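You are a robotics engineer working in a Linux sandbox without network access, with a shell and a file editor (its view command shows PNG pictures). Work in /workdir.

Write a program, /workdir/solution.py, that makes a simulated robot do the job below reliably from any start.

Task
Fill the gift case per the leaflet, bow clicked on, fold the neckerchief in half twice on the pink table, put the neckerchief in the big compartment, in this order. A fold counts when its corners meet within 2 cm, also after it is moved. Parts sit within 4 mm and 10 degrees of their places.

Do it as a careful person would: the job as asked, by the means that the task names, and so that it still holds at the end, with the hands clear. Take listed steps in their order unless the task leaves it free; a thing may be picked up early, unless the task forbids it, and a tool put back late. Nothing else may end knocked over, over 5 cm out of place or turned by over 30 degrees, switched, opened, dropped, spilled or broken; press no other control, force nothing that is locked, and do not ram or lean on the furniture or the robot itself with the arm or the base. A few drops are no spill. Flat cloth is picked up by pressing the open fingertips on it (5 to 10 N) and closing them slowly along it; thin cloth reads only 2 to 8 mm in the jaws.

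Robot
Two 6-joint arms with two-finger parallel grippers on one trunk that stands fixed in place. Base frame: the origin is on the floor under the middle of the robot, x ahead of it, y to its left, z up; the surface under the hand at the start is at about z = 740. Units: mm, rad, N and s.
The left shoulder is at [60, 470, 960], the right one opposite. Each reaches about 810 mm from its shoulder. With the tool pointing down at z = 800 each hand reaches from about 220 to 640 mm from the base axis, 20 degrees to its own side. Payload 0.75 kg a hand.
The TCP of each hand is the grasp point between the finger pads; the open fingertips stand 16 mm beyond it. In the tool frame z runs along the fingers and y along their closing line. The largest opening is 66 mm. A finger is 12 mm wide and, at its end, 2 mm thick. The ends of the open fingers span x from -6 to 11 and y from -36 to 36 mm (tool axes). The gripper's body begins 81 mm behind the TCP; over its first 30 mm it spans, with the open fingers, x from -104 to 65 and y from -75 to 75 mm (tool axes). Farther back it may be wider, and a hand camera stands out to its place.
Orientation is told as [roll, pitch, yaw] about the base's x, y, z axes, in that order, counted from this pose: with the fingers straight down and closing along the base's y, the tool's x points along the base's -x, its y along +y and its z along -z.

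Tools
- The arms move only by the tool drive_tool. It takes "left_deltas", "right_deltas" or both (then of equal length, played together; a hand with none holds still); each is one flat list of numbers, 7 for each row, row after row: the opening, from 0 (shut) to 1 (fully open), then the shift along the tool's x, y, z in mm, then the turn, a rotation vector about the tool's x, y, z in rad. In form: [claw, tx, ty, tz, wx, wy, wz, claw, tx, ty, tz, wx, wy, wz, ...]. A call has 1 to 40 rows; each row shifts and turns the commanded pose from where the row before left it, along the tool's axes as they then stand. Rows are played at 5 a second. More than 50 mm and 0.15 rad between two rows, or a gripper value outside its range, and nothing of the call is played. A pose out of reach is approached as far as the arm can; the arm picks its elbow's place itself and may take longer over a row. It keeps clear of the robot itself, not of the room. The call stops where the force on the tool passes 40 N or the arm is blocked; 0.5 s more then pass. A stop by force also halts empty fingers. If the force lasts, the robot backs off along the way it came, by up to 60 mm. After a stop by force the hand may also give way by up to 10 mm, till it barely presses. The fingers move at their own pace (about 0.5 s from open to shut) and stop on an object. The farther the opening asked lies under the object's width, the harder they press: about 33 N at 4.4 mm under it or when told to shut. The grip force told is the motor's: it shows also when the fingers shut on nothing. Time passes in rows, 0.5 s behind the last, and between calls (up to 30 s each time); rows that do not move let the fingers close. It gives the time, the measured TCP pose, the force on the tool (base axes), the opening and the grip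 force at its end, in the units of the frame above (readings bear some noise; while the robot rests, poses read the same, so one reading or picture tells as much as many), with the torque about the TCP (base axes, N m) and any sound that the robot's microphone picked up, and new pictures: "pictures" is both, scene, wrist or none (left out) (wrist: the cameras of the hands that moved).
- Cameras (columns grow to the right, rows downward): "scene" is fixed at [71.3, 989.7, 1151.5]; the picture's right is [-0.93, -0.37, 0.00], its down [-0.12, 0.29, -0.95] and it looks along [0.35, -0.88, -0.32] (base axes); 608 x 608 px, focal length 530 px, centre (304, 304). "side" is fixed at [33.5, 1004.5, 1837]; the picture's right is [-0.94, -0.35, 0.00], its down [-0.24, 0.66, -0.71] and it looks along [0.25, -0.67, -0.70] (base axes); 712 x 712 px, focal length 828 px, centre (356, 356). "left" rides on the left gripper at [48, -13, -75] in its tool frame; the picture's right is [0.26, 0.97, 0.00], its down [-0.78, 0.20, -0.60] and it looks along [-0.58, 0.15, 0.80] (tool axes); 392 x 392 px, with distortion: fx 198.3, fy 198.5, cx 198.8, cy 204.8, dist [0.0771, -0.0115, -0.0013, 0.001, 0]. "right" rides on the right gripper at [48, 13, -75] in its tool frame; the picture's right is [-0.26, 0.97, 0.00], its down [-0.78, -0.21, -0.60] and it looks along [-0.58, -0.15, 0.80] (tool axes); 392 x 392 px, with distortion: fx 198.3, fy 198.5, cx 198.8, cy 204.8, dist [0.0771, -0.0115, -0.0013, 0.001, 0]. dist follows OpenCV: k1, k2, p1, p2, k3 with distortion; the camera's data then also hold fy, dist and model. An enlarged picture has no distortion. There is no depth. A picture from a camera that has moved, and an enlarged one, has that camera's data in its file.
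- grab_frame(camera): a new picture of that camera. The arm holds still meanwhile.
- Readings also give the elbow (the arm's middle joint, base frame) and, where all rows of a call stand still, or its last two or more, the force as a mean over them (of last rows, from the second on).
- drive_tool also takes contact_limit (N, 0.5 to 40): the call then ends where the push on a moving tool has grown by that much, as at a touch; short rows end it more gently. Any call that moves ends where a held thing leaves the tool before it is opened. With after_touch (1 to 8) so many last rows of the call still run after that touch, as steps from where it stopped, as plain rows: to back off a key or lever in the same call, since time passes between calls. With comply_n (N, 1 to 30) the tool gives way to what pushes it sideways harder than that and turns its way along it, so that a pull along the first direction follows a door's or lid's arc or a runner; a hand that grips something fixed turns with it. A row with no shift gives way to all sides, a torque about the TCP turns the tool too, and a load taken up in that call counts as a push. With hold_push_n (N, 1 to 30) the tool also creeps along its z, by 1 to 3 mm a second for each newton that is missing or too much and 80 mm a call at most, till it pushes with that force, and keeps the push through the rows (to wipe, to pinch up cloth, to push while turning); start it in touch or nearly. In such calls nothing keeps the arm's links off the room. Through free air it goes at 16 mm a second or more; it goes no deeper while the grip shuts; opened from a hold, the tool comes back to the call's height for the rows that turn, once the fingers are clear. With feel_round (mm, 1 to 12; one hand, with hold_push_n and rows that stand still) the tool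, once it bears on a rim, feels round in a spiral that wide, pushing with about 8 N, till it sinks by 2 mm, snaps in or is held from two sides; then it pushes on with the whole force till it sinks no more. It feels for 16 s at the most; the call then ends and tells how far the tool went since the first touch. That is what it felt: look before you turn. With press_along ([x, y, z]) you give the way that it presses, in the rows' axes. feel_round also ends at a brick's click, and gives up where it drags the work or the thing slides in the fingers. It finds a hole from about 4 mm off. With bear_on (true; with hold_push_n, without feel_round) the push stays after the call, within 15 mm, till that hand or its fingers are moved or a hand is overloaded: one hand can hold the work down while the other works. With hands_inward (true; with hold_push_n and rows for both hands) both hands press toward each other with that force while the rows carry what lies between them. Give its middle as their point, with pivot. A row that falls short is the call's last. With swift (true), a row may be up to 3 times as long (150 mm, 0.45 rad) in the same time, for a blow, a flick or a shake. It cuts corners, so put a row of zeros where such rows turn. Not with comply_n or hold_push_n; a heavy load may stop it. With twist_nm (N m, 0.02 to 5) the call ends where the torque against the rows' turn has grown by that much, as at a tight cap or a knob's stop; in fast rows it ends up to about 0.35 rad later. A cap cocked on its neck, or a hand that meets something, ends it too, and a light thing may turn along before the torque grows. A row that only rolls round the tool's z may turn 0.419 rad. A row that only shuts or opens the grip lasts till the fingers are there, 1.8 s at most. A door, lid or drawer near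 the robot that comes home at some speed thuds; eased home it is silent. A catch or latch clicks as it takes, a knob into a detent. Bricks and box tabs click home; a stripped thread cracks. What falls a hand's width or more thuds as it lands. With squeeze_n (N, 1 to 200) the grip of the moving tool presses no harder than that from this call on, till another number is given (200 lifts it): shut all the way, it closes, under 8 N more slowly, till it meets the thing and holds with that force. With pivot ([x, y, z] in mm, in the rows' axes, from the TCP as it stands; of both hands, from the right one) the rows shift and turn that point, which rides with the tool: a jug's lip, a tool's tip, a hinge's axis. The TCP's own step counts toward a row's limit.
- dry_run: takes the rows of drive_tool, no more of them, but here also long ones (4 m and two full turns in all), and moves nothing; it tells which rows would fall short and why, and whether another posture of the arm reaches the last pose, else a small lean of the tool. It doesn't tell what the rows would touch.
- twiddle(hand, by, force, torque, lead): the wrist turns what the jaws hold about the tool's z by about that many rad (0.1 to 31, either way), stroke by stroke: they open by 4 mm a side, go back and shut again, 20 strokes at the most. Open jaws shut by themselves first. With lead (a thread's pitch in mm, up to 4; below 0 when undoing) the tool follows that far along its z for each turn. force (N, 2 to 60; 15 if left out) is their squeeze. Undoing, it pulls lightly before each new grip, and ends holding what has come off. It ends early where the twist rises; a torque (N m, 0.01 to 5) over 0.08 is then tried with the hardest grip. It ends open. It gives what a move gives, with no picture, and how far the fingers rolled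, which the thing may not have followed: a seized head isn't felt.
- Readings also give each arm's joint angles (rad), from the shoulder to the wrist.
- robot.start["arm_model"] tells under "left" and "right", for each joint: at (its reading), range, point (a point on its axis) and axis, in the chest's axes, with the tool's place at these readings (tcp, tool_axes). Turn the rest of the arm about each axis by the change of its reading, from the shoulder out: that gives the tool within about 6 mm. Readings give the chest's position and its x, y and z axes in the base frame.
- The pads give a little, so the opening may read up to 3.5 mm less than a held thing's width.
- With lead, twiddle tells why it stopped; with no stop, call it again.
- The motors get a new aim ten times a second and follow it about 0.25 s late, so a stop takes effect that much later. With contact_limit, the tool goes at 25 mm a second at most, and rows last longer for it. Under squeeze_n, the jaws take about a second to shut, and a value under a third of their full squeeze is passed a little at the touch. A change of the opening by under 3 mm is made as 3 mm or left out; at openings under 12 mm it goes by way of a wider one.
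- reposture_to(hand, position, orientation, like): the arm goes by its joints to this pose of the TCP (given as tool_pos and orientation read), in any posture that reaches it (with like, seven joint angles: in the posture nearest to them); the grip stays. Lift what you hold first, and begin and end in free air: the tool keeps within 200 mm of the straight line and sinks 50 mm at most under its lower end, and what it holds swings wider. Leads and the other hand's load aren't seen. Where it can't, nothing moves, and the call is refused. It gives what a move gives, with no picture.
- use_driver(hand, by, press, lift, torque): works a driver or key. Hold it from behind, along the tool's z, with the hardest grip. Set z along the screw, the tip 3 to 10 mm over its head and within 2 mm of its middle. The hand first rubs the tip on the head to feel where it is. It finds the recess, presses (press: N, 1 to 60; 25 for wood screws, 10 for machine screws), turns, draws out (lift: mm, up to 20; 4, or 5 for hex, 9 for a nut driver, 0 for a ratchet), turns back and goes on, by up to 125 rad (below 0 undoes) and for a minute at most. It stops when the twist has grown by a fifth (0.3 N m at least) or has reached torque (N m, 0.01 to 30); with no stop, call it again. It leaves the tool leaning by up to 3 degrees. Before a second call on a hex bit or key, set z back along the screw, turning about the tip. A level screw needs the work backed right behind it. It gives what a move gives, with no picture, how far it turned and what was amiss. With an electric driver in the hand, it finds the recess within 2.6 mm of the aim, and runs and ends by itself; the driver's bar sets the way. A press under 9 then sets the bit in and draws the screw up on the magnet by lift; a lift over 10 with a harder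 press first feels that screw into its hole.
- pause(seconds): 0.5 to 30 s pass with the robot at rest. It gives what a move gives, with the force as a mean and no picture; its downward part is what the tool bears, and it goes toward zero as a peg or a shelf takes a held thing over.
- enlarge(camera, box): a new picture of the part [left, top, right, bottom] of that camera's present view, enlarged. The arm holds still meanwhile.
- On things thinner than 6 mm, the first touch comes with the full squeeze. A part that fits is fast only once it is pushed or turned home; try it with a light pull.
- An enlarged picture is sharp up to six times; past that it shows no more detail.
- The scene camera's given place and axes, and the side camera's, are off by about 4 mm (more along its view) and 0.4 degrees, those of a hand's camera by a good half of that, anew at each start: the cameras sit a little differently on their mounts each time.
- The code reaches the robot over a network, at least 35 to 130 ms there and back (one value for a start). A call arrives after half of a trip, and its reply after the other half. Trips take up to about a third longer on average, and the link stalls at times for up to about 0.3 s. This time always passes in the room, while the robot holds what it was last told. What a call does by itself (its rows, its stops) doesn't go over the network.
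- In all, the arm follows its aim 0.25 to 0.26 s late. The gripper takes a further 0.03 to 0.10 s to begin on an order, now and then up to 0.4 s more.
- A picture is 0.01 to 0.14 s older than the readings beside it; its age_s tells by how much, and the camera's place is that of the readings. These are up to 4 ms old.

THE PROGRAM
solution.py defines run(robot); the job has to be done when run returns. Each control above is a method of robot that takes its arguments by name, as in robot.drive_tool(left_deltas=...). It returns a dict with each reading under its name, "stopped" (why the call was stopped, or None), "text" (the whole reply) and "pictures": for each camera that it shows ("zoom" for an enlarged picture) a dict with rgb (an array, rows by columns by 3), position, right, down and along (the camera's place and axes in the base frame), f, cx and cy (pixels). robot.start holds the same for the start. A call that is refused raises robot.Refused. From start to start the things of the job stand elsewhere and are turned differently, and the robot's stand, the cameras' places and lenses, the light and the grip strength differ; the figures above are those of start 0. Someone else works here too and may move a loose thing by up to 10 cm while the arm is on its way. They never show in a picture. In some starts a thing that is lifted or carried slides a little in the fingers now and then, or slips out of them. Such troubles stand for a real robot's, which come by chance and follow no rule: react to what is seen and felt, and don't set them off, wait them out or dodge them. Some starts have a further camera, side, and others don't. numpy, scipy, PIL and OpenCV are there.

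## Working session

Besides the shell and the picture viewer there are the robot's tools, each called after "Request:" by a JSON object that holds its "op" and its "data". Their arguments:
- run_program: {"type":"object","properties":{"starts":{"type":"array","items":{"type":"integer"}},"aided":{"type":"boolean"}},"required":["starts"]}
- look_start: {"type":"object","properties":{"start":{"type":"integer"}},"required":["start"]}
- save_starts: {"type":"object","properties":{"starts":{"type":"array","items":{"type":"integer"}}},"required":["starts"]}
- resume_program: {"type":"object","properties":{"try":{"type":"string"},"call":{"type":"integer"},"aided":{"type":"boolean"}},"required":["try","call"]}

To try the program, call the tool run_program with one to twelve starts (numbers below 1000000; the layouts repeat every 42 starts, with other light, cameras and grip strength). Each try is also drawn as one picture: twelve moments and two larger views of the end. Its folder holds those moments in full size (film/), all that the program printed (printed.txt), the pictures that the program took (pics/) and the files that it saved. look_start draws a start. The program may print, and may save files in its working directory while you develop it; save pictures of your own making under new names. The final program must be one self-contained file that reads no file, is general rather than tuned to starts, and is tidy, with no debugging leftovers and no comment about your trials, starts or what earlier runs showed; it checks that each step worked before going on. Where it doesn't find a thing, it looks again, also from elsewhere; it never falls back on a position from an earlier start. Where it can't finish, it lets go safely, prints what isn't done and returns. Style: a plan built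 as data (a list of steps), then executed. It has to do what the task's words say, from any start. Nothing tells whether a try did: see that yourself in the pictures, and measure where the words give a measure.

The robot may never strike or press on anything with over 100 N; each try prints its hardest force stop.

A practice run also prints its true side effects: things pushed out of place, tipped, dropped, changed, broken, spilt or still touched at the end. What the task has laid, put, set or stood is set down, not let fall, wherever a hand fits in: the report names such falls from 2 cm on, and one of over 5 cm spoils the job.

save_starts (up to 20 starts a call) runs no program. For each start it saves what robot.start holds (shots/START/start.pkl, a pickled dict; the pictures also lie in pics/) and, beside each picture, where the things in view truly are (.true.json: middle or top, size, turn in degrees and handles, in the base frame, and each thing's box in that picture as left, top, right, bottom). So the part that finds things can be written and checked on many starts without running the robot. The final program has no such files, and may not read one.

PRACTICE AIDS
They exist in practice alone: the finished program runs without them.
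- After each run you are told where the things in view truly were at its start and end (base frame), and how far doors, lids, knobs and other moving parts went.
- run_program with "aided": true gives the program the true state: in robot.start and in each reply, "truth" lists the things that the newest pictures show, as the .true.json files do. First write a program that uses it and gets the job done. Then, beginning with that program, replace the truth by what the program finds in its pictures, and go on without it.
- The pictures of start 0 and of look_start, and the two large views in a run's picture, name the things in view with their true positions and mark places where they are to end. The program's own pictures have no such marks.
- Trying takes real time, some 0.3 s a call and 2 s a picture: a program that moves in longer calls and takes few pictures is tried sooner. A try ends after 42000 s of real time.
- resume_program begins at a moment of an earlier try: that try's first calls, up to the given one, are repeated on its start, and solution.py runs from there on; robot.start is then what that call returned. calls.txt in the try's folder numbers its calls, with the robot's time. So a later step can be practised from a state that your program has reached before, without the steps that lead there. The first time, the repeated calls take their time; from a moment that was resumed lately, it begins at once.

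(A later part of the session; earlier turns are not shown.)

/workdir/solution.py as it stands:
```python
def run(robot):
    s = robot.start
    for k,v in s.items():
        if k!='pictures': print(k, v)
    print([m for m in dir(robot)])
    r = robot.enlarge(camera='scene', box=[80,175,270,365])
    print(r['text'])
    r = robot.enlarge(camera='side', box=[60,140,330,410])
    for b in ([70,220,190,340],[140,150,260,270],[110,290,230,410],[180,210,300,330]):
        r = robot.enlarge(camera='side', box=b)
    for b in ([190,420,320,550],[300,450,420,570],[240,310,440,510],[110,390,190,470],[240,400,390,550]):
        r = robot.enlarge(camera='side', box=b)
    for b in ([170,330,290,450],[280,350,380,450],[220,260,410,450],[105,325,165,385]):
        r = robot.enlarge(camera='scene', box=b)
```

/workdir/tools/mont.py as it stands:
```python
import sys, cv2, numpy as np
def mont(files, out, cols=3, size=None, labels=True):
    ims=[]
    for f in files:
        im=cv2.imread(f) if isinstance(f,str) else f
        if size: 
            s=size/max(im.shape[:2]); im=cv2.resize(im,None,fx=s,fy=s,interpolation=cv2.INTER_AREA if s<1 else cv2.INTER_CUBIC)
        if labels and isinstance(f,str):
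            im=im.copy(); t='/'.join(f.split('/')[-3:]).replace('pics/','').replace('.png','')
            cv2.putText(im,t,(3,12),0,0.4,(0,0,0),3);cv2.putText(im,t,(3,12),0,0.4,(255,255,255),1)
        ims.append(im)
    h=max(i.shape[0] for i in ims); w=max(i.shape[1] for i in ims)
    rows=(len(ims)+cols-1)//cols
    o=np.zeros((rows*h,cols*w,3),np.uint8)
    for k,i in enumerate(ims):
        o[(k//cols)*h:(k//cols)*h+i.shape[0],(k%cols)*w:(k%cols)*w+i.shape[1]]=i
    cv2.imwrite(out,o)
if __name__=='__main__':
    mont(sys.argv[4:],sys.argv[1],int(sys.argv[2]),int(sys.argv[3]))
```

View /workdir/tmp/a.png

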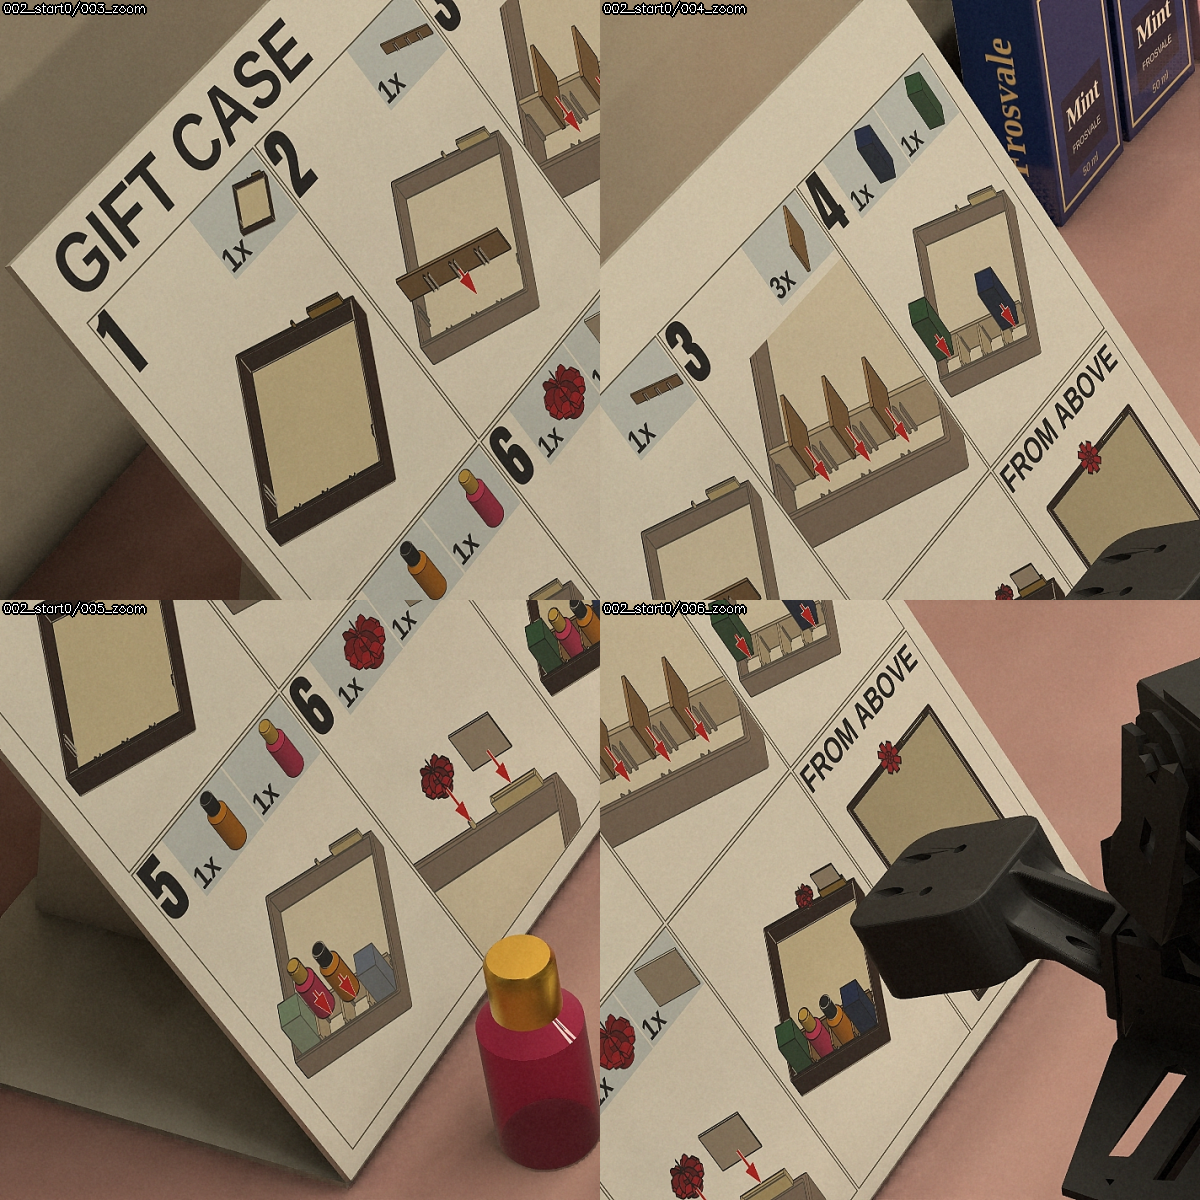

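View /workdir/tmp/b.png

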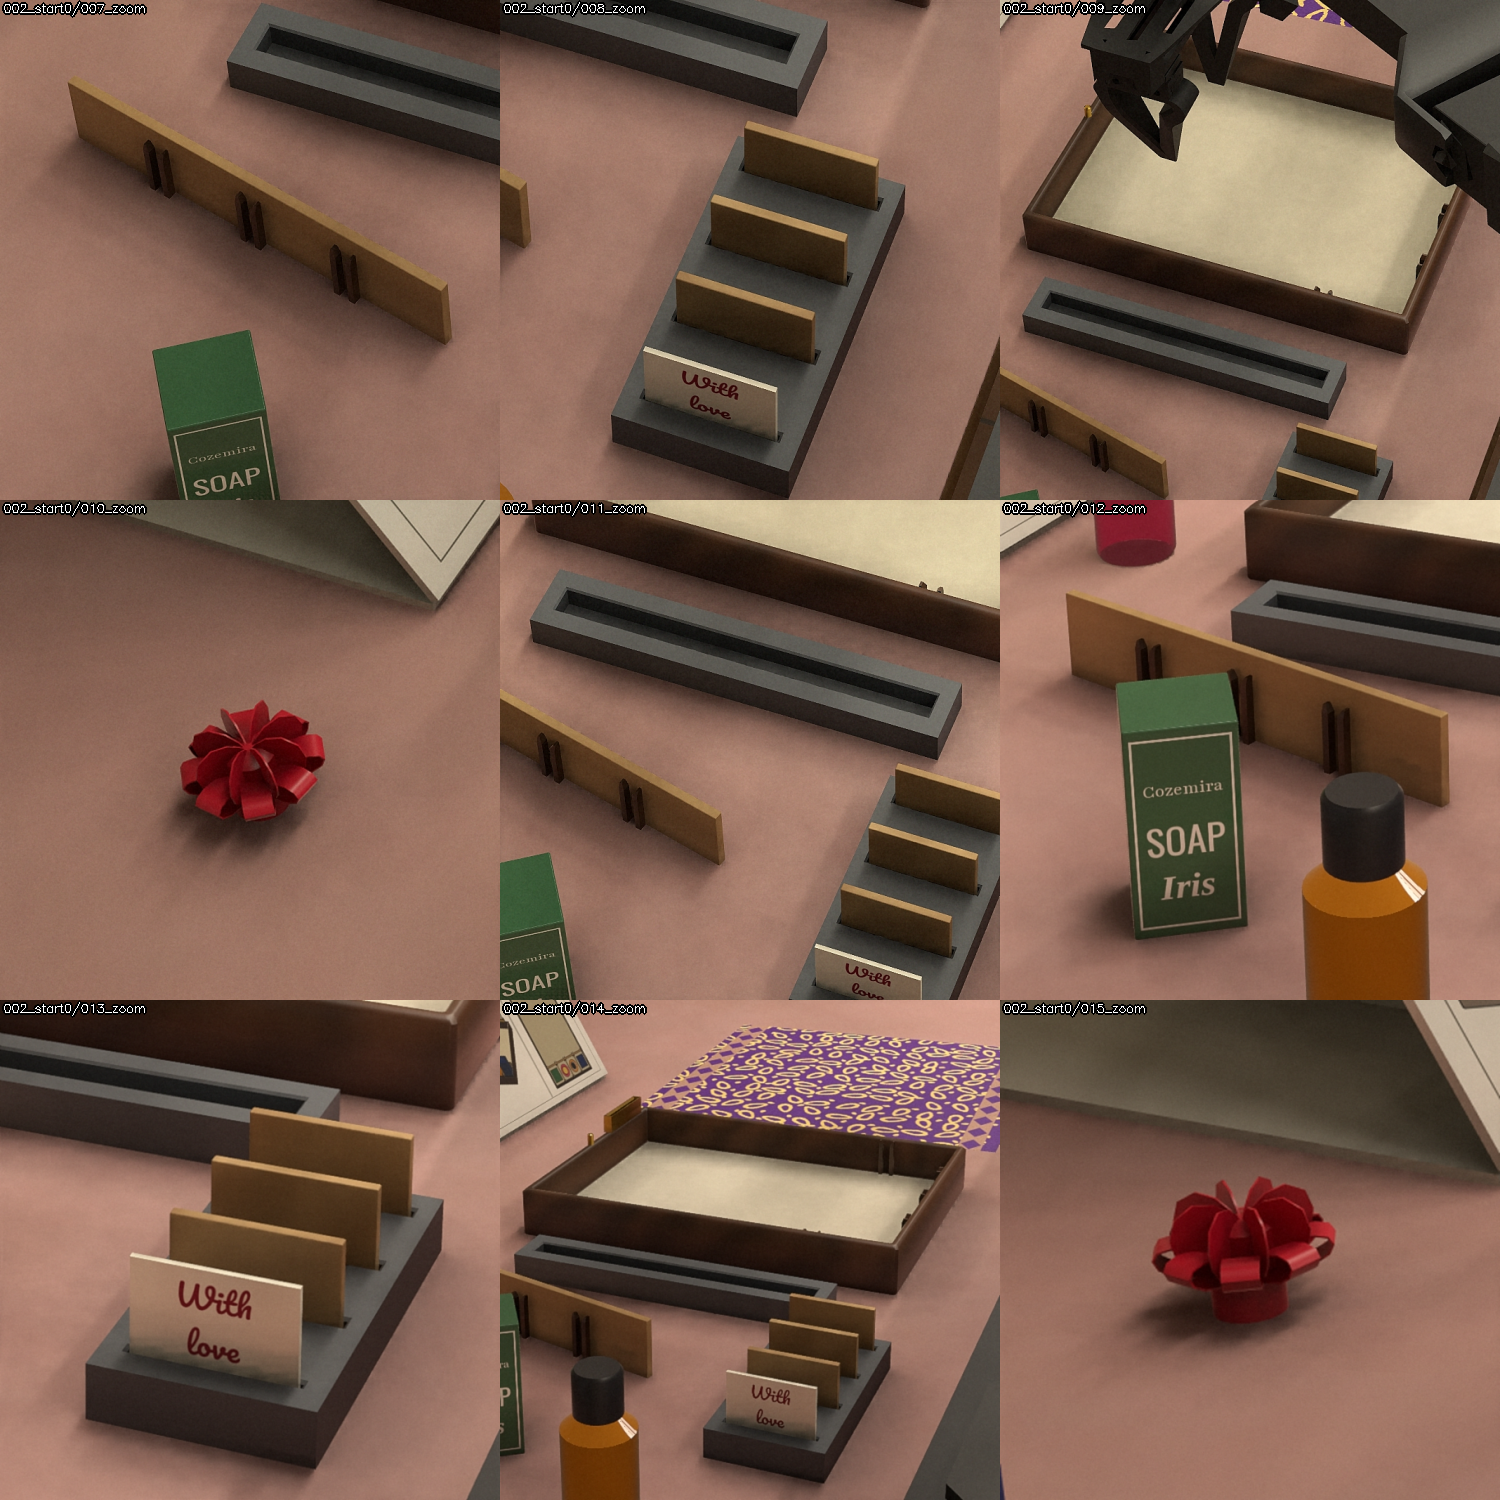

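```bash
cd /workdir && cat > tools/tab.py <<'EOF'
import json,glob,pickle,sys,os
for s in sorted(int(d) for d in os.listdir('shots')):
    th={}
    for f in glob.glob(f'shots/{s}/pics/*.true.json'):
        for t in json.load(open(f))['things']:
            th[(t['name'],tuple(t.get('centre',t.get('top'))))]=t
    st=pickle.load(open(f'shots/{s}/start.pkl','rb'))
    print('==',s,{k:([round(x) for x in v['position']],round(v['f']),v['rgb'].shape[0]) for k,v in st['pictures'].items()})
    print('   ','; '.join(f"{k[0][:7]} {[int(x) for x in k[1]]} {t.get('yaw','')}"+(f" sz{[int(x) for x in t['size']]}" if k[0] in('gift case','pink table') else '') for k,t in sorted(th.items()) ))
EOF
python3 tools/tab.py; python3 tools/mont.py tmp/a.png 4 450 $(for i in $(seq 0 11); do echo shots/$i/pics/000_scene.png; done)
```

```text
== 0 {'scene': ([71, 990, 1152], 530, 608), 'right': ([296, -63, 1098], 198, 392), 'left': ([346, 215, 1086], 198, 392), 'side': ([34, 1004, 1837], 828, 712)}
    amber o [340, 460, 785] 117.0; big com [447, 45, 746] -90.0; gift ca [415, 45, 765] -90.0 sz[214, 284, 50]; greetin [285, 369, 767] 0.0; incense [641, 432, 779] -112.0; long di [478, 289, 759] 167.0; neckerc [443, -317, 740] ; pink ta [580, -70, 740] -90.0 sz[1290, 750]; red bow [688, 268, 752] 171.0; rose wa [622, 142, 785] 11.0; short d [285, 261, 765] -90.0; short d [285, 297, 765] -90.0; short d [285, 333, 765] -90.0; soap bo [436, 408, 779] 125.0
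== 1 {'scene': ([101, -1325, 1165], 812, 608), 'right': ([302, -25, 1063], 198, 392), 'left': ([303, 216, 1111], 198, 392), 'side': ([756, -702, 1543], 676, 712)}
    amber o [364, 338, 785] 147.0; big com [447, 45, 746] -90.0; gift ca [415, 45, 765] -90.0 sz[214, 284, 50]; greetin [285, 369, 767] 0.0; incense [543, 365, 779] -153.0; long di [415, 202, 765] 0.0; neckerc [415, -256, 740] ; pink ta [580, -70, 740] -90.0 sz[1290, 750]; red bow [650, 154, 752] 178.0; rose wa [327, 462, 785] -22.0; short d [285, 261, 765] -90.0; short d [285, 297, 765] -90.0; short d [285, 333, 765] -90.0; soap bo [642, 387, 779] -51.0
== 2 {'scene': ([36, 896, 1199], 562, 608), 'right': ([290, -85, 1105], 198, 392), 'left': ([328, 228, 1078], 198, 392), 'side': ([-325, 1380, 1739], 978, 712)}
    amber o [616, 100, 785] -101.0; big com [447, 45, 746] -90.0; gift ca [415, 45, 765] -90.0 sz[214, 284, 50]; greetin [285, 369, 767] 0.0; incense [536, 399, 779] -3.0; long di [415, 202, 765] 0.0; neckerc [470, -294, 740] ; pink ta [580, -70, 740] -90.0 sz[1290, 750]; red bow [424, 315, 752] 129.0; rose wa [262, 216, 785] -51.0; short d [285, 261, 765] -90.0; short d [285, 297, 765] -90.0; short d [285, 333, 765] -90.0; soap bo [607, 222, 779] -27.0
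== 3 {'scene': ([97, -1289, 1418], 808, 608), 'right': ([237, -31, 1148], 198, 392), 'left': ([355, 269, 1132], 198, 392), 'side': ([1115, -569, 1965], 725, 712)}
    amber o [554, 239, 785] -101.0; big com [447, 45, 746] -90.0; gift ca [415, 45, 765] -90.0 sz[214, 284, 50]; greetin [285, 369, 767] 0.0; incense [275, 497, 779] 113.0; long di [468, 384, 759] -105.0; neckerc [482, -276, 740] ; pink ta [580, -70, 740] -90.0 sz[1290, 750]; red bow [359, 325, 752] -66.0; rose wa [659, 353, 785] -116.0; short d [285, 261, 765] -90.0; short d [285, 297, 765] -90.0; short d [285, 333, 765] -90.0; soap bo [658, 245, 779] 167.0
== 4 {'scene': ([-304, 1593, 1566], 835, 608), 'right': ([300, -41, 1048], 198, 392), 'left': ([343, 354, 1158], 198, 392), 'side': ([-1075, -1252, 2171], 978, 712)}
    amber o [567, 220, 785] -61.0; big com [447, 45, 746] -90.0; gift ca [415, 45, 765] -90.0 sz[214, 284, 50]; greetin [285, 369, 767] 0.0; incense [262, 461, 779] 48.0; long di [373, 440, 759] 102.0; neckerc [456, -313, 740] ; pink ta [580, -70, 740] -90.0 sz[1290, 750]; red bow [648, 378, 752] 56.0; rose wa [439, 501, 785] -1.0; short d [285, 261, 765] -90.0; short d [285, 297, 765] -90.0; short d [285, 333, 765] -90.0; soap bo [498, 298, 779] 133.0
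== 5 {'scene': ([33, 1336, 1179], 835, 608), 'right': ([237, -28, 1148], 198, 392), 'left': ([419, 308, 1076], 198, 392), 'side': ([855, 765, 1409], 660, 712)}
    amber o [565, 422, 785] -13.0; big com [447, 45, 746] -90.0; gift ca [415, 45, 765] -90.0 sz[214, 284, 50]; greetin [285, 369, 767] 0.0; incense [579, 353, 779] 22.0; long di [415, 202, 765] 0.0; neckerc [432, -327, 740] ; pink ta [580, -70, 740] -90.0 sz[1290, 750]; red bow [337, 464, 752] 40.0; rose wa [521, 252, 785] 88.0; short d [285, 261, 765] -90.0; short d [285, 297, 765] -90.0; short d [285, 333, 765] -90.0; soap bo [672, 214, 779] 159.0
== 6 {'scene': ([-15, 1222, 1416], 835, 608), 'right': ([231, -59, 1110], 198, 392), 'left': ([291, 234, 1106], 198, 392), 'side': ([116, 565, 1735], 756, 712)}
    amber o [609, 175, 785] -69.0; big com [447, 45, 746] -90.0; gift ca [415, 45, 765] -90.0 sz[214, 284, 50]; greetin [285, 369, 767] 0.0; incense [618, 265, 779] 105.0; long di [415, 202, 765] 0.0; neckerc [437, -290, 740] ; pink ta [580, -70, 740] -90.0 sz[1290, 750]; red bow [475, 271, 752] -138.0; rose wa [722, 339, 785] 175.0; short d [285, 261, 765] -90.0; short d [285, 297, 765] -90.0; short d [285, 333, 765] -90.0; soap bo [480, 416, 779] 10.0
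== 7 {'scene': ([138, -1314, 1345], 803, 608), 'right': ([234, -48, 1151], 198, 392), 'left': ([324, 256, 1109], 198, 392), 'side': ([839, -518, 1688], 540, 712)}
    amber o [669, 220, 785] -114.0; big com [447, 45, 746] -90.0; gift ca [415, 45, 765] -90.0 sz[214, 284, 50]; greetin [285, 369, 767] 0.0; incense [470, 474, 779] -65.0; long di [415, 202, 765] 0.0; neckerc [431, -298, 740] ; pink ta [580, -70, 740] -90.0 sz[1290, 750]; red bow [510, 358, 752] -21.0; rose wa [379, 380, 785] -135.0; short d [285, 261, 765] -90.0; short d [285, 297, 765] -90.0; short d [285, 333, 765] -90.0; soap bo [471, 279, 779] 174.0
== 8 {'scene': ([-59, 1286, 1289], 722, 608), 'right': ([300, -37, 1052], 198, 392), 'left': ([259, 166, 1154], 198, 392), 'side': ([-267, 1319, 1969], 978, 712)}
    amber o [311, 457, 785] -39.0; big com [447, 45, 746] -90.0; gift ca [415, 45, 765] -90.0 sz[214, 284, 50]; greetin [285, 369, 767] 0.0; incense [390, 319, 779] -162.0; long di [415, 202, 765] 0.0; neckerc [445, -333, 740] ; pink ta [580, -70, 740] -90.0 sz[1290, 750]; red bow [669, 400, 752] 19.0; rose wa [600, 227, 785] 114.0; short d [285, 261, 765] -90.0; short d [285, 297, 765] -90.0; short d [285, 333, 765] -90.0; soap bo [547, 302, 779] -98.0
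== 9 {'scene': ([-153, 1163, 1360], 715, 608), 'right': ([300, -40, 1061], 198, 392), 'left': ([326, 275, 1070], 198, 392), 'side': ([-307, 1019, 2164], 978, 712)}
    amber o [585, 247, 785] 162.0; big com [447, 45, 746] -90.0; gift ca [415, 45, 765] -90.0 sz[214, 284, 50]; gift ca [721, -24, 873] -98.0; greetin [285, 369, 767] 0.0; incense [626, 356, 779] -103.0; long di [415, 202, 765] 0.0; neckerc [457, -299, 740] ; pink ta [580, -70, 740] -90.0 sz[1290, 750]; red bow [371, 318, 752] 40.0; rose wa [481, 430, 785] -144.0; short d [285, 261, 765] -90.0; short d [285, 297, 765] -90.0; short d [285, 333, 765] -90.0; soap bo [463, 302, 779] 13.0
== 10 {'scene': ([-6, -1013, 1253], 767, 608), 'right': ([284, -103, 1058], 198, 392), 'left': ([226, 82, 1139], 198, 392), 'side': ([-263, 1261, 1926], 978, 712)}
    amber o [576, 120, 785] 160.0; big com [447, -55, 746] -90.0; gift ca [415, -55, 765] -90.0 sz[214, 284, 50]; greetin [285, 269, 767] 0.0; incense [530, 369, 779] 25.0; long di [415, 102, 765] 0.0; neckerc [455, -396, 740] ; pink ta [580, -170, 740] -90.0 sz[1290, 750]; red bow [555, 192, 752] -157.0; rose wa [325, 328, 785] -10.0; short d [285, 161, 765] -90.0; short d [285, 197, 765] -90.0; short d [285, 233, 765] -90.0; soap bo [464, 252, 779] 63.0
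== 11 {'scene': ([142, -1036, 1128], 611, 608), 'right': ([299, -50, 1065], 198, 392), 'left': ([364, 286, 1105], 198, 392), 'side': ([1029, -521, 1560], 536, 712)}
    amber o [443, 290, 785] -166.0; big com [447, 45, 746] -90.0; gift ca [415, 45, 765] -90.0 sz[214, 284, 50]; gift ca [750, 93, 873] -73.0; greetin [285, 369, 767] 0.0; incense [514, 453, 779] 153.0; long di [415, 202, 765] 0.0; neckerc [414, -343, 740] ; pink ta [580, -70, 740] -90.0 sz[1290, 750]; red bow [519, 362, 752] -11.0; rose wa [300, 423, 785] -16.0; short d [285, 261, 765] -90.0; short d [285, 297, 765] -90.0; short d [285, 333, 765] -90.0; soap bo [551, 257, 779] 176.0
== 12 {'scene': ([-191, 1252, 1264], 761, 608), 'right': ([300, -46, 1083], 198, 392), 'left': ([324, 179, 1106], 198, 392), 'side': ([1010, -358, 1663], 629, 712)}
    amber o [710, 227, 785] 23.0; big com [447, 45, 746] -90.0; gift ca [415, 45, 765] -90.0 sz[214, 284, 50]; greetin [285, 369, 767] 0.0; incense [259, 215, 779] 64.0; long di [415, 202, 765] 0.0; neckerc [463, -318, 740] ; pink ta [580, -70, 740] -90.0 sz[1290, 750]; red bow [439, 466, 752] 81.0; rose wa [537, 272, 785] -84.0; short d [285, 261, 765] -90.0; short d [285, 297, 765] -90.0; short d [285, 333, 765] -90.0; soap bo [592, 340, 779] 129.0
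== 13 {'scene': ([55, 1095, 1219], 566, 608), 'right': ([238, 40, 1026], 198, 392), 'left': ([318, 367, 1113], 198, 392), 'side': ([-347, 1792, 2325], 978, 712)}
    amber o [260, 632, 785] 33.0; big com [447, 245, 746] -90.0; gift ca [415, 245, 765] -90.0 sz[214, 284, 50]; greetin [285, 569, 767] 0.0; incense [504, 476, 779] -95.0; long di [415, 402, 765] 0.0; neckerc [421, -114, 740] ; pink ta [580, 130, 740] -90.0 sz[1290, 750]; red bow [374, 537, 752] -26.0; rose wa [697, 503, 785] 34.0; short d [285, 461, 765] -90.0; short d [285, 497, 765] -90.0; short d [285, 533, 765] -90.0; soap bo [598, 546, 779] -62.0
== 14 {'scene': ([-34, 993, 1161], 518, 608), 'right': ([303, -20, 1082], 198, 392), 'left': ([357, 382, 1138], 198, 392), 'side': ([-201, -571, 2049], 832, 712)}
    amber o [630, 460, 785] -175.0; big com [447, 45, 746] -90.0; gift ca [415, 45, 765] -90.0 sz[214, 284, 50]; greetin [285, 369, 767] 0.0; incense [473, 514, 779] 95.0; long di [572, 318, 759] 133.0; neckerc [394, -317, 740] ; pink ta [580, -70, 740] -90.0 sz[1290, 750]; red bow [447, 396, 752] 163.0; rose wa [377, 393, 785] 156.0; short d [285, 261, 765] -90.0; short d [285, 297, 765] -90.0; short d [285, 333, 765] -90.0; soap bo [258, 213, 779] -171.0
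== 15 {'scene': ([46, -914, 1292], 597, 608), 'right': ([234, -47, 1148], 198, 392), 'left': ([312, 201, 1138], 198, 392), 'side': ([-390, -1071, 2130], 978, 712)}
    amber o [384, 429, 785] -11.0; big com [447, 45, 746] -90.0; gift ca [415, 45, 765] -90.0 sz[214, 284, 50]; greetin [285, 369, 767] 0.0; incense [482, 398, 779] 25.0; long di [415, 202, 765] 0.0; neckerc [421, -315, 740] ; pink ta [580, -70, 740] -90.0 sz[1290, 750]; red bow [695, 371, 752] -23.0; rose wa [553, 192, 785] -76.0; short d [285, 261, 765] -90.0; short d [285, 297, 765] -90.0; short d [285, 333, 765] -90.0; soap bo [363, 285, 779] -167.0
== 16 {'scene': ([33, 903, 1320], 575, 608), 'right': ([238, -20, 1112], 198, 392), 'left': ([286, 239, 1107], 198, 392), 'side': ([145, 935, 1912], 938, 712)}
    amber o [355, 276, 785] -100.0; big com [447, 45, 746] -90.0; gift ca [415, 45, 765] -90.0 sz[214, 284, 50]; greetin [285, 369, 767] 0.0; incense [328, 470, 779] -150.0; long di [415, 202, 765] 0.0; neckerc [410, -336, 740] ; pink ta [580, -70, 740] -90.0 sz[1290, 750]; red bow [488, 261, 752] -70.0; rose wa [402, 344, 785] 85.0; short d [285, 261, 765] -90.0; short d [285, 297, 765] -90.0; short d [285, 333, 765] -90.0; soap bo [508, 410, 779] 126.0
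== 17 {'scene': ([77, 1002, 1178], 778, 608), 'right': ([300, -37, 1061], 198, 392), 'left': ([326, 257, 1101], 198, 392), 'side': ([899, 234, 1764], 688, 712)}
    amber o [458, 409, 785] 64.0; big com [447, 45, 746] -90.0; gift ca [415, 45, 765] -90.0 sz[214, 284, 50]; gift ca [695, -72, 873] -89.0; greetin [285, 369, 767] 0.0; incense [650, 324, 779] 66.0; long di [415, 202, 765] 0.0; neckerc [465, -291, 740] ; pink ta [580, -70, 740] -90.0 sz[1290, 750]; red bow [556, 283, 752] -3.0; rose wa [450, 307, 785] -84.0; short d [285, 261, 765] -90.0; short d [285, 297, 765] -90.0; short d [285, 333, 765] -90.0; soap bo [437, 489, 779] 96.0
== 18 {'scene': ([-437, 1471, 1611], 835, 608), 'right': ([238, -25, 1126], 198, 392), 'left': ([401, 283, 1055], 198, 392), 'side': ([-569, -825, 2181], 978, 712)}
    amber o [331, 481, 785] -145.0; big com [447, 45, 746] -90.0; gift ca [415, 45, 765] -90.0 sz[214, 284, 50]; gift ca [720, 29, 873] -92.0; greetin [285, 369, 767] 0.0; incense [415, 261, 779] -44.0; long di [415, 202, 765] 0.0; neckerc [404, -292, 740] ; pink ta [580, -70, 740] -90.0 sz[1290, 750]; red bow [520, 366, 752] 172.0; rose wa [410, 388, 785] 171.0; short d [285, 261, 765] -90.0; short d [285, 297, 765] -90.0; short d [285, 333, 765] -90.0; soap bo [613, 341, 779] -69.0
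== 19 {'scene': ([79, -986, 1190], 621, 608), 'right': ([300, -43, 1098], 198, 392), 'left': ([321, 301, 1134], 198, 392), 'side': ([757, 811, 1560], 638, 712)}
    amber o [607, 260, 785] -116.0; big com [447, 45, 746] -90.0; gift ca [415, 45, 765] -90.0 sz[214, 284, 50]; greetin [285, 369, 767] 0.0; incense [372, 492, 779] -172.0; long di [701, 384, 759] -32.0; neckerc [397, -314, 740] ; pink ta [580, -70, 740] -90.0 sz[1290, 750]; red bow [512, 401, 752] -109.0; rose wa [439, 463, 785] -157.0; short d [285, 261, 765] -90.0; short d [285, 297, 765] -90.0; short d [285, 333, 765] -90.0; soap bo [492, 258, 779] 45.0
```

View /workdir/tmp/a.png

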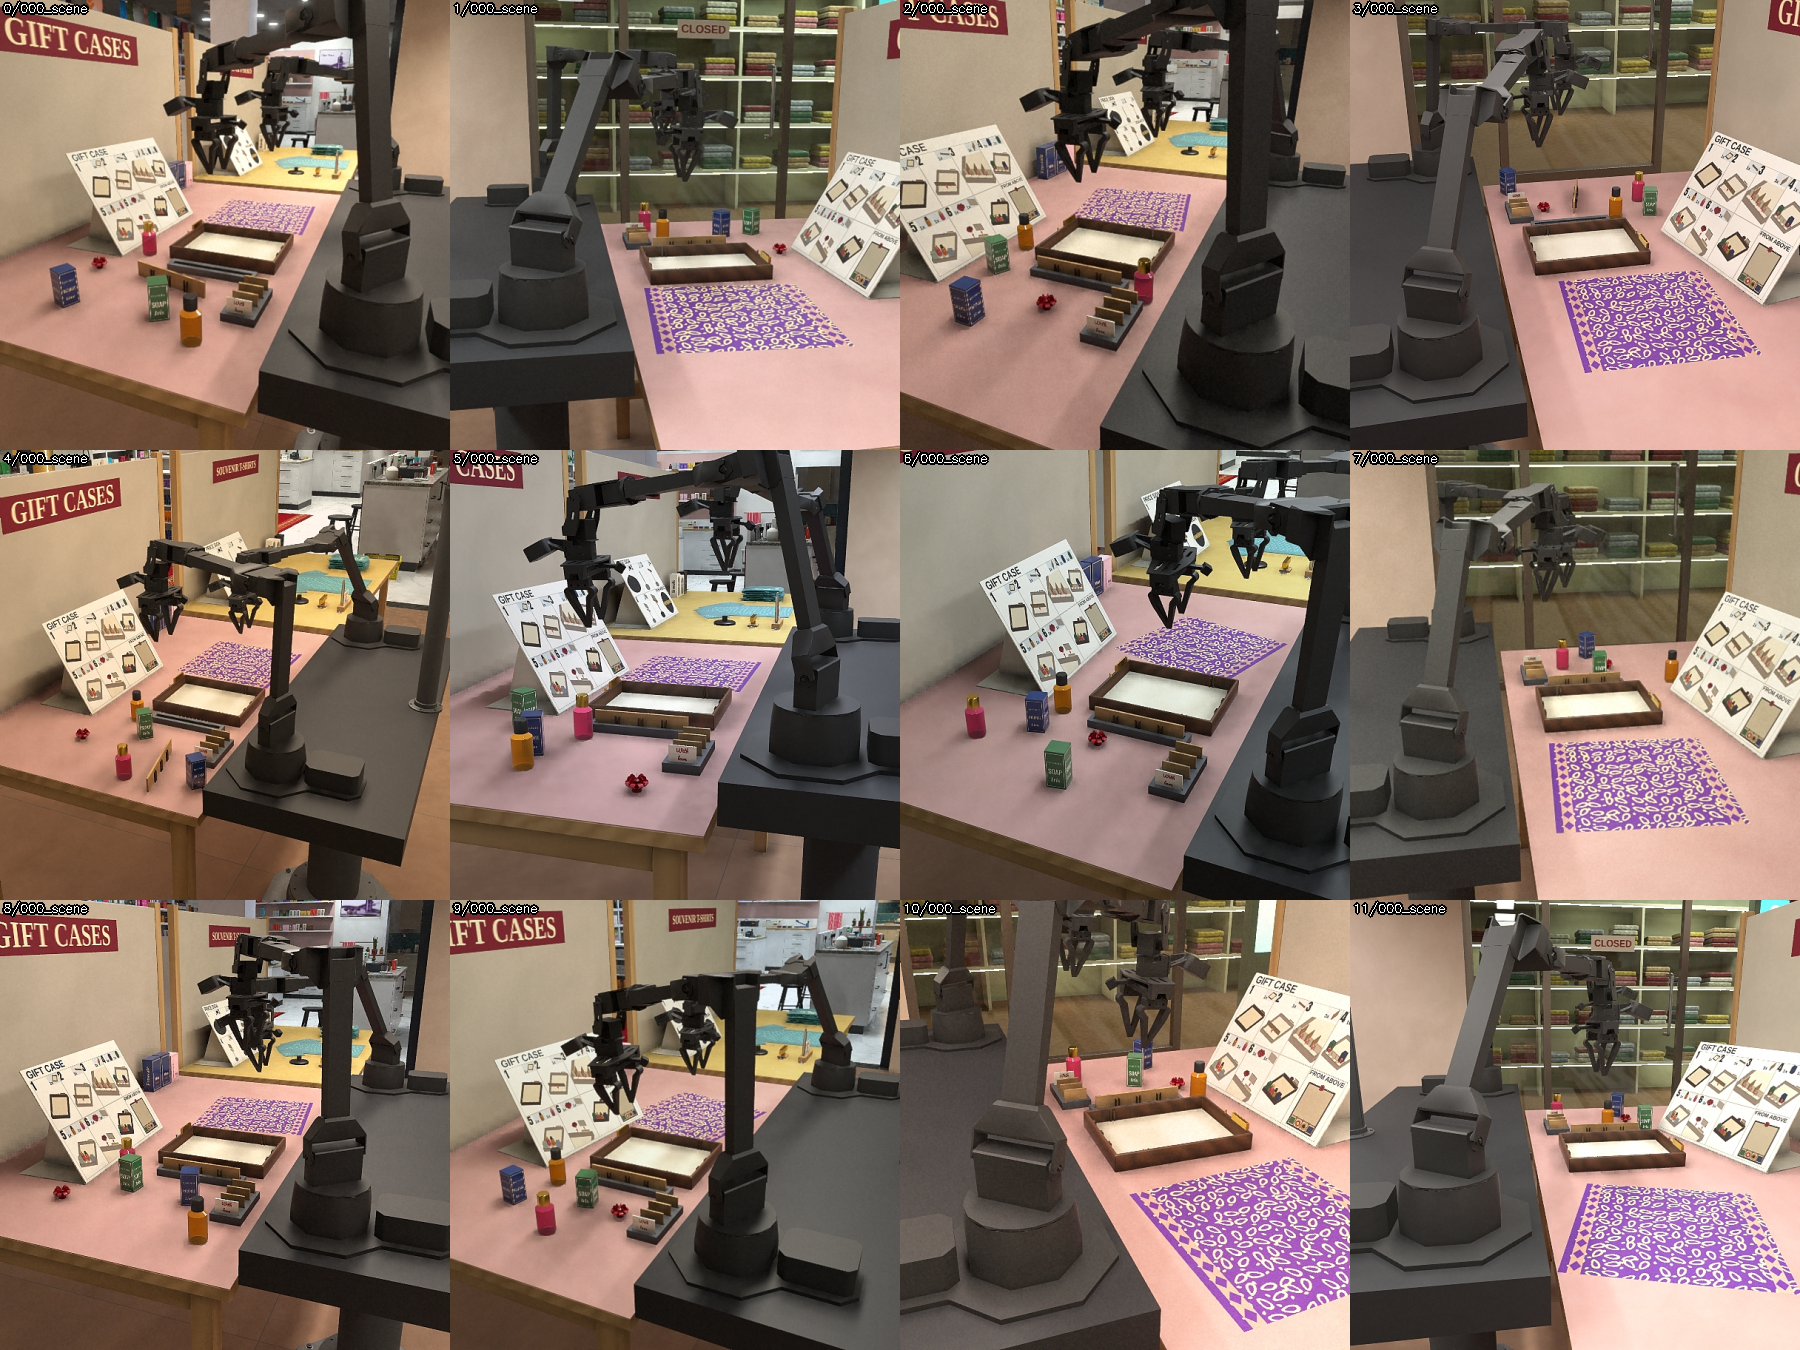

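```bash
cd /workdir && mkdir -p exp && cat > exp/base.py <<'EOF'
import numpy as np, pickle, time
from scipy.spatial.transform import Rotation as Rot
R0=np.diag([-1.,1.,-1.])
def ori2R(o): return Rot.from_euler('xyz',o).as_matrix()@R0
def pose(p,o=(0,0,0)):
    T=np.eye(4);T[:3,:3]=ori2R(o);T[:3,3]=p;return T
LOG=[]
class A:
    def __init__(s,robot,h):
        s.r=robot;s.h=h;s.last=robot.start;s.cmd=s.read();s.g=1.0
    def read(s): return pose(s.last[s.h+'_tool_pos'],s.last[s.h+'_orientation'])
    def rows(s,T,step=30,turn=0.12,frm=None,n=None):
        C=s.cmd if frm is None else frm
        rv=Rot.from_matrix(C[:3,:3].T@T[:3,:3]).as_rotvec();d=T[:3,3]-C[:3,3]
        n=n or max(1,int(np.ceil(max(np.linalg.norm(d)/step,np.linalg.norm(rv)/turn))))
        out=[];R=C[:3,:3]
        for i in range(n):
            out+=[s.g,*(R.T@d/n),*(rv/n)];R=R@Rot.from_rotvec(rv/n).as_matrix()
        return [float(x) for x in out]
    def go(s,T,step=30,turn=0.12,still=0,tag='',**k):
        rows=s.rows(T,step,turn)+[s.g,0,0,0,0,0,0]*still
        s.last=s.r.drive_tool(**{s.h+'_deltas':rows},**k);s.cmd=T.copy()
        s.show(tag)
        return s.last
    def show(s,tag=''):
        M=s.read();T=s.cmd;h=s.h
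        print(tag,'t',s.last['time_s'],'cmd',T[:3,3].round(1),'err',(M[:3,3]-T[:3,3]).round(1),np.degrees(Rot.from_matrix(M[:3,:3]@T[:3,:3].T).as_rotvec()).round(2),'F',s.last[h+'_ft_force'],s.last[h+'_torque'],'op',s.last[h+'_opening'],s.last['stopped'])
        LOG.append(dict(tag=tag,h=h,cmd=T.copy(),r={k:v for k,v in s.last.items()}))
    def zoom(s,box=(0,0,392,392),tag='z',cam=None):
        r=s.r.enlarge(camera=cam or s.h,box=list(box))
        LOG.append(dict(tag=tag,h=s.h,cam=cam or s.h,cmd=s.cmd.copy(),r=dict(s.last,pictures=r['pictures']),keys=list(r.keys())))
        return r
def save():
    pickle.dump(LOG,open('log.pkl','wb'))
EOF
cat exp/base.py > solution.py; cat >> solution.py <<'EOF'
def run(robot):
    t0=time.time()
    L=A(robot,'left');R=A(robot,'right')
    r=R.go(pose([330,-380,1000]))
    print(r['text'])
    L.go(L.cmd,tag='still')
    L.go(L.cmd,tag='still')
    T=pose([340,60,950]);L.go(T,pictures='wrist')
    for i in range(3): L.go(T,tag='still')
    r=L.zoom(); print(r.keys(),r['text'],{k:v for k,v in r['pictures']['zoom'].items() if k!='rgb'},r['pictures']['zoom']['rgb'].shape)
    r=robot.grab_frame(camera='left'); print(r.keys(),r['text'],{k:v for k,v in r['pictures']['left'].items() if k!='rgb'})
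    for ax in range(3):
        for d in [1,1,1,1,1,1,-1,-1,-1,-1,-1,-1]:
            T=T.copy();T[ax,3]+=d;L.go(T,tag='step')
    L.go(pose([330,45,850]),pictures='wrist');L.zoom();L.zoom((98,0,294,196))
    L.go(pose([338,45,850],(0,0,-1.57)),pictures='wrist');L.zoom()
    L.go(pose([338,-50,840],(0,0,-1.57)),pictures='wrist');L.zoom();L.zoom((130,60,260,190))
    L.go(pose([290,45,840],(0,0,-1.57)),pictures='wrist');L.zoom();L.zoom((130,60,260,190))
    L.go(pose([555,45,850],(0,0,-1.57)),pictures='wrist');L.zoom();L.zoom((130,60,260,190))
    L.go(pose([555,-20,850],(0,0,-1.57)),pictures='wrist');L.zoom();L.zoom((100,20,300,220))
    print(time.time()-t0)
    save()
EOF
```

```text
(no output)
```

Request:
{"op": "run_program", "data": {"starts": [1], "aided": true}}

```text
start 1: the program ran to its end; ended at 47 s after 62 calls; force stops 0; side effects: none; picture: runs/003_start1/film.png
truly, at the start (base frame, mm): long divider middle [415.0, 202.0, 765.0], turned 0.0 degrees; short divider middle [285.0, 333.0, 765.0], turned -90.0 degrees; short divider middle [285.0, 297.0, 765.0], turned -90.0 degrees; short divider middle [285.0, 261.0, 765.0], turned -90.0 degrees; greeting card middle [285.0, 369.0, 767.0], turned 0.0 degrees; soap box middle [642.0, 387.0, 779.0], turned -51.0 degrees; rose water bottle middle [327.0, 462.0, 785.0], turned -22.0 degrees; amber oil bottle middle [364.0, 338.0, 785.0], turned 147.0 degrees; incense box middle [543.0, 365.0, 779.0], turned -153.0 degrees; red bow middle [650.0, 154.0, 752.0], turned 178.0 degrees; neckerchief middle [415.0, -256.0, 740.0], its own corners [[257.0, -75.0, 740.0], [234.0, -414.0, 740.0], [573.0, -437.0, 740.0], [596.0, -98.0, 740.0]], 100% lying open; pink table top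 [580.0, -70.0, 740.0], turned -90.0 degrees; big compartment top [447.0, 45.0, 746.0], turned -90.0 degrees; gift case middle [415.0, 45.0, 765.0], turned -90.0 degrees
truly, at the end (base frame, mm): long divider middle [415.0, 202.0, 765.0], turned 0.0 degrees; short divider middle [285.0, 333.0, 765.0], turned -90.0 degrees; short divider middle [285.0, 297.0, 765.0], turned -90.0 degrees; short divider middle [285.0, 261.0, 765.0], turned -90.0 degrees; greeting card middle [285.0, 369.0, 767.0], turned 0.0 degrees; soap box middle [642.0, 387.0, 779.0], turned -51.0 degrees; rose water bottle middle [327.0, 462.0, 785.0], turned -22.0 degrees; amber oil bottle middle [364.0, 338.0, 785.0], turned 147.0 degrees; incense box middle [543.0, 365.0, 779.0], turned -153.0 degrees; red bow middle [650.0, 154.0, 752.0], turned 178.0 degrees; neckerchief middle [415.0, -256.0, 740.0], its own corners [[257.0, -75.0, 740.0], [234.0, -414.0, 740.0], [573.0, -437.0, 740.0], [596.0, -98.0, 740.0]], 100% lying open; pink table top [580.0, -70.0, 740.0], turned -90.0 degrees; big compartment top [447.0, 45.0, 746.0], turned -90.0 degrees; gift case middle [415.0, 45.0, 765.0], turned -90.0 degrees; gift case leaflet middle [800.0, -11.0, 873.0], turned -89.0 degrees
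step t 25.9 cmd [340.  61. 950.] err [ 0.6  1.4 -4.2] [0.8  0.29 0.11] F [-1.4, 1.8, -1.2] [-0.11, -0.04, 0.03] op 66.0 None
step t 26.6 cmd [340.  60. 950.] err [ 1.5  0.7 -0.6] [0.52 0.12 0.11] F [-1.3, 3.0, -1.0] [-0.06, -0.02, 0.01] op 66.0 None
step t 27.4 cmd [340.  60. 951.] err [ 1.3  0.7 -1.6] [0.52 0.12 0.11] F [-1.6, 4.5, -0.9] [-0.1, -0.04, 0.04] op 66.0 None
step t 28.1 cmd [340.  60. 952.] err [ 1.2  0.9 -2.6] [0.52 0.23 0.11] F [-1.7, 1.7, -0.9] [-0.1, -0.05, 0.01] op 66.0 None
step t 28.8 cmd [340.  60. 953.] err [ 1.2  0.7 -3. ] [0.57 0.23 0.11] F [-1.9, 2.8, -1.1] [-0.12, -0.06, -0.02] op 66.0 None
step t 29.6 cmd [340.  60. 954.] err [ 1.8  0.3 -2. ] [0.52 0.12 0.11] F [-2.1, 2.9, -1.1] [-0.07, -0.05, -0.02] op 66.0 None
step t 30.3 cmd [340.  60. 955.] err [ 1.7  0.4 -3. ] [0.52 0.23 0.11] F [-1.0, 0.8, 0.0] [-0.09, -0.05, 0.0] op 66.0 None
step t 31.1 cmd [340.  60. 956.] err [ 1.2  0.9 -4.1] [0.69 0.29 0.11] F [-0.3, 1.7, -0.2] [-0.08, -0.02, -0.01] op 66.0 None
step t 31.8 cmd [340.  60. 955.] err [ 1.1  0.8 -3.1] [ 0.69  0.29 -0.  ] F [0.5, 1.8, 0.3] [-0.04, -0.03, 0.01] op 66.0 None
step t 32.5 cmd [340.  60. 954.] err [ 1.1  0.8 -2.1] [ 0.69  0.17 -0.  ] F [1.7, -1.8, -0.1] [0.08, 0.07, 0.0] op 66.0 None
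step t 33.3 cmd [340.  60. 953.] err [ 0.9  0.6 -2.1] [ 0.63  0.17 -0.  ] F [2.0, -1.7, 0.6] [0.08, 0.06, -0.01] op 66.0 None
step t 34.0 cmd [340.  60. 952.] err [ 1.1  0.3 -1.1] [ 0.52  0.17 -0.  ] F [0.3, -2.3, 1.1] [0.1, 0.05, -0.01] op 66.0 None
step t 34.8 cmd [340.  60. 951.] err [ 1.1  0.3 -0.1] [ 0.52  0.17 -0.  ] F [0.5, -2.4, 1.0] [0.07, 0.06, -0.01] op 66.0 None
step t 35.5 cmd [340.  60. 950.] err [ 1.3  0.1 -0.2] [0.52 0.12 0.11] F [1.5, -2.8, 1.1] [0.08, 0.1, 0.02] op 66.0 None
 t 36.9 cmd [330.  45. 850.] err [ 3.1 -1.3  3.8] [ 0.   -0.17  0.  ] F [1.1, -0.2, 1.8] [0.06, 0.07, 0.01] op 66.0 None
 t 40.3 cmd [338.  45. 850.] err [0.4 0.  0.9] [ 0.11 -0.11  0.06] F [-3.1, 4.2, 0.4] [-0.07, -0.06, -0.01] op 66.0 None
 t 42.0 cmd [338. -50. 840.] err [2.8 0.1 0.9] [ 0.29 -0.17 -0.17] F [-3.9, 6.4, 0.5] [-0.06, -0.04, 0.01] op 66.0 None
 t 43.5 cmd [290.  45. 840.] err [-0.7  0.5 -8.4] [ 1.26  0.17 -0.23] F [2.3, -4.6, -2.3] [0.11, 0.06, 0.03] op 66.0 None
 t 45.8 cmd [555.  45. 850.] err [-69.4   0.8   1.1] [-0.23 -0.69  0.17] F [-1.5, 1.3, 0.1] [-0.07, -0.1, 0.01] op 66.0 None
 t 46.6 cmd [555. -20. 850.] err [-71.   66.6  -2.3] [ 0.29 -0.29  0.06] F [-2.0, 1.8, 0.8] [-0.09, -0.1, 0.02] op 66.0 None
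37.01511907577515
```

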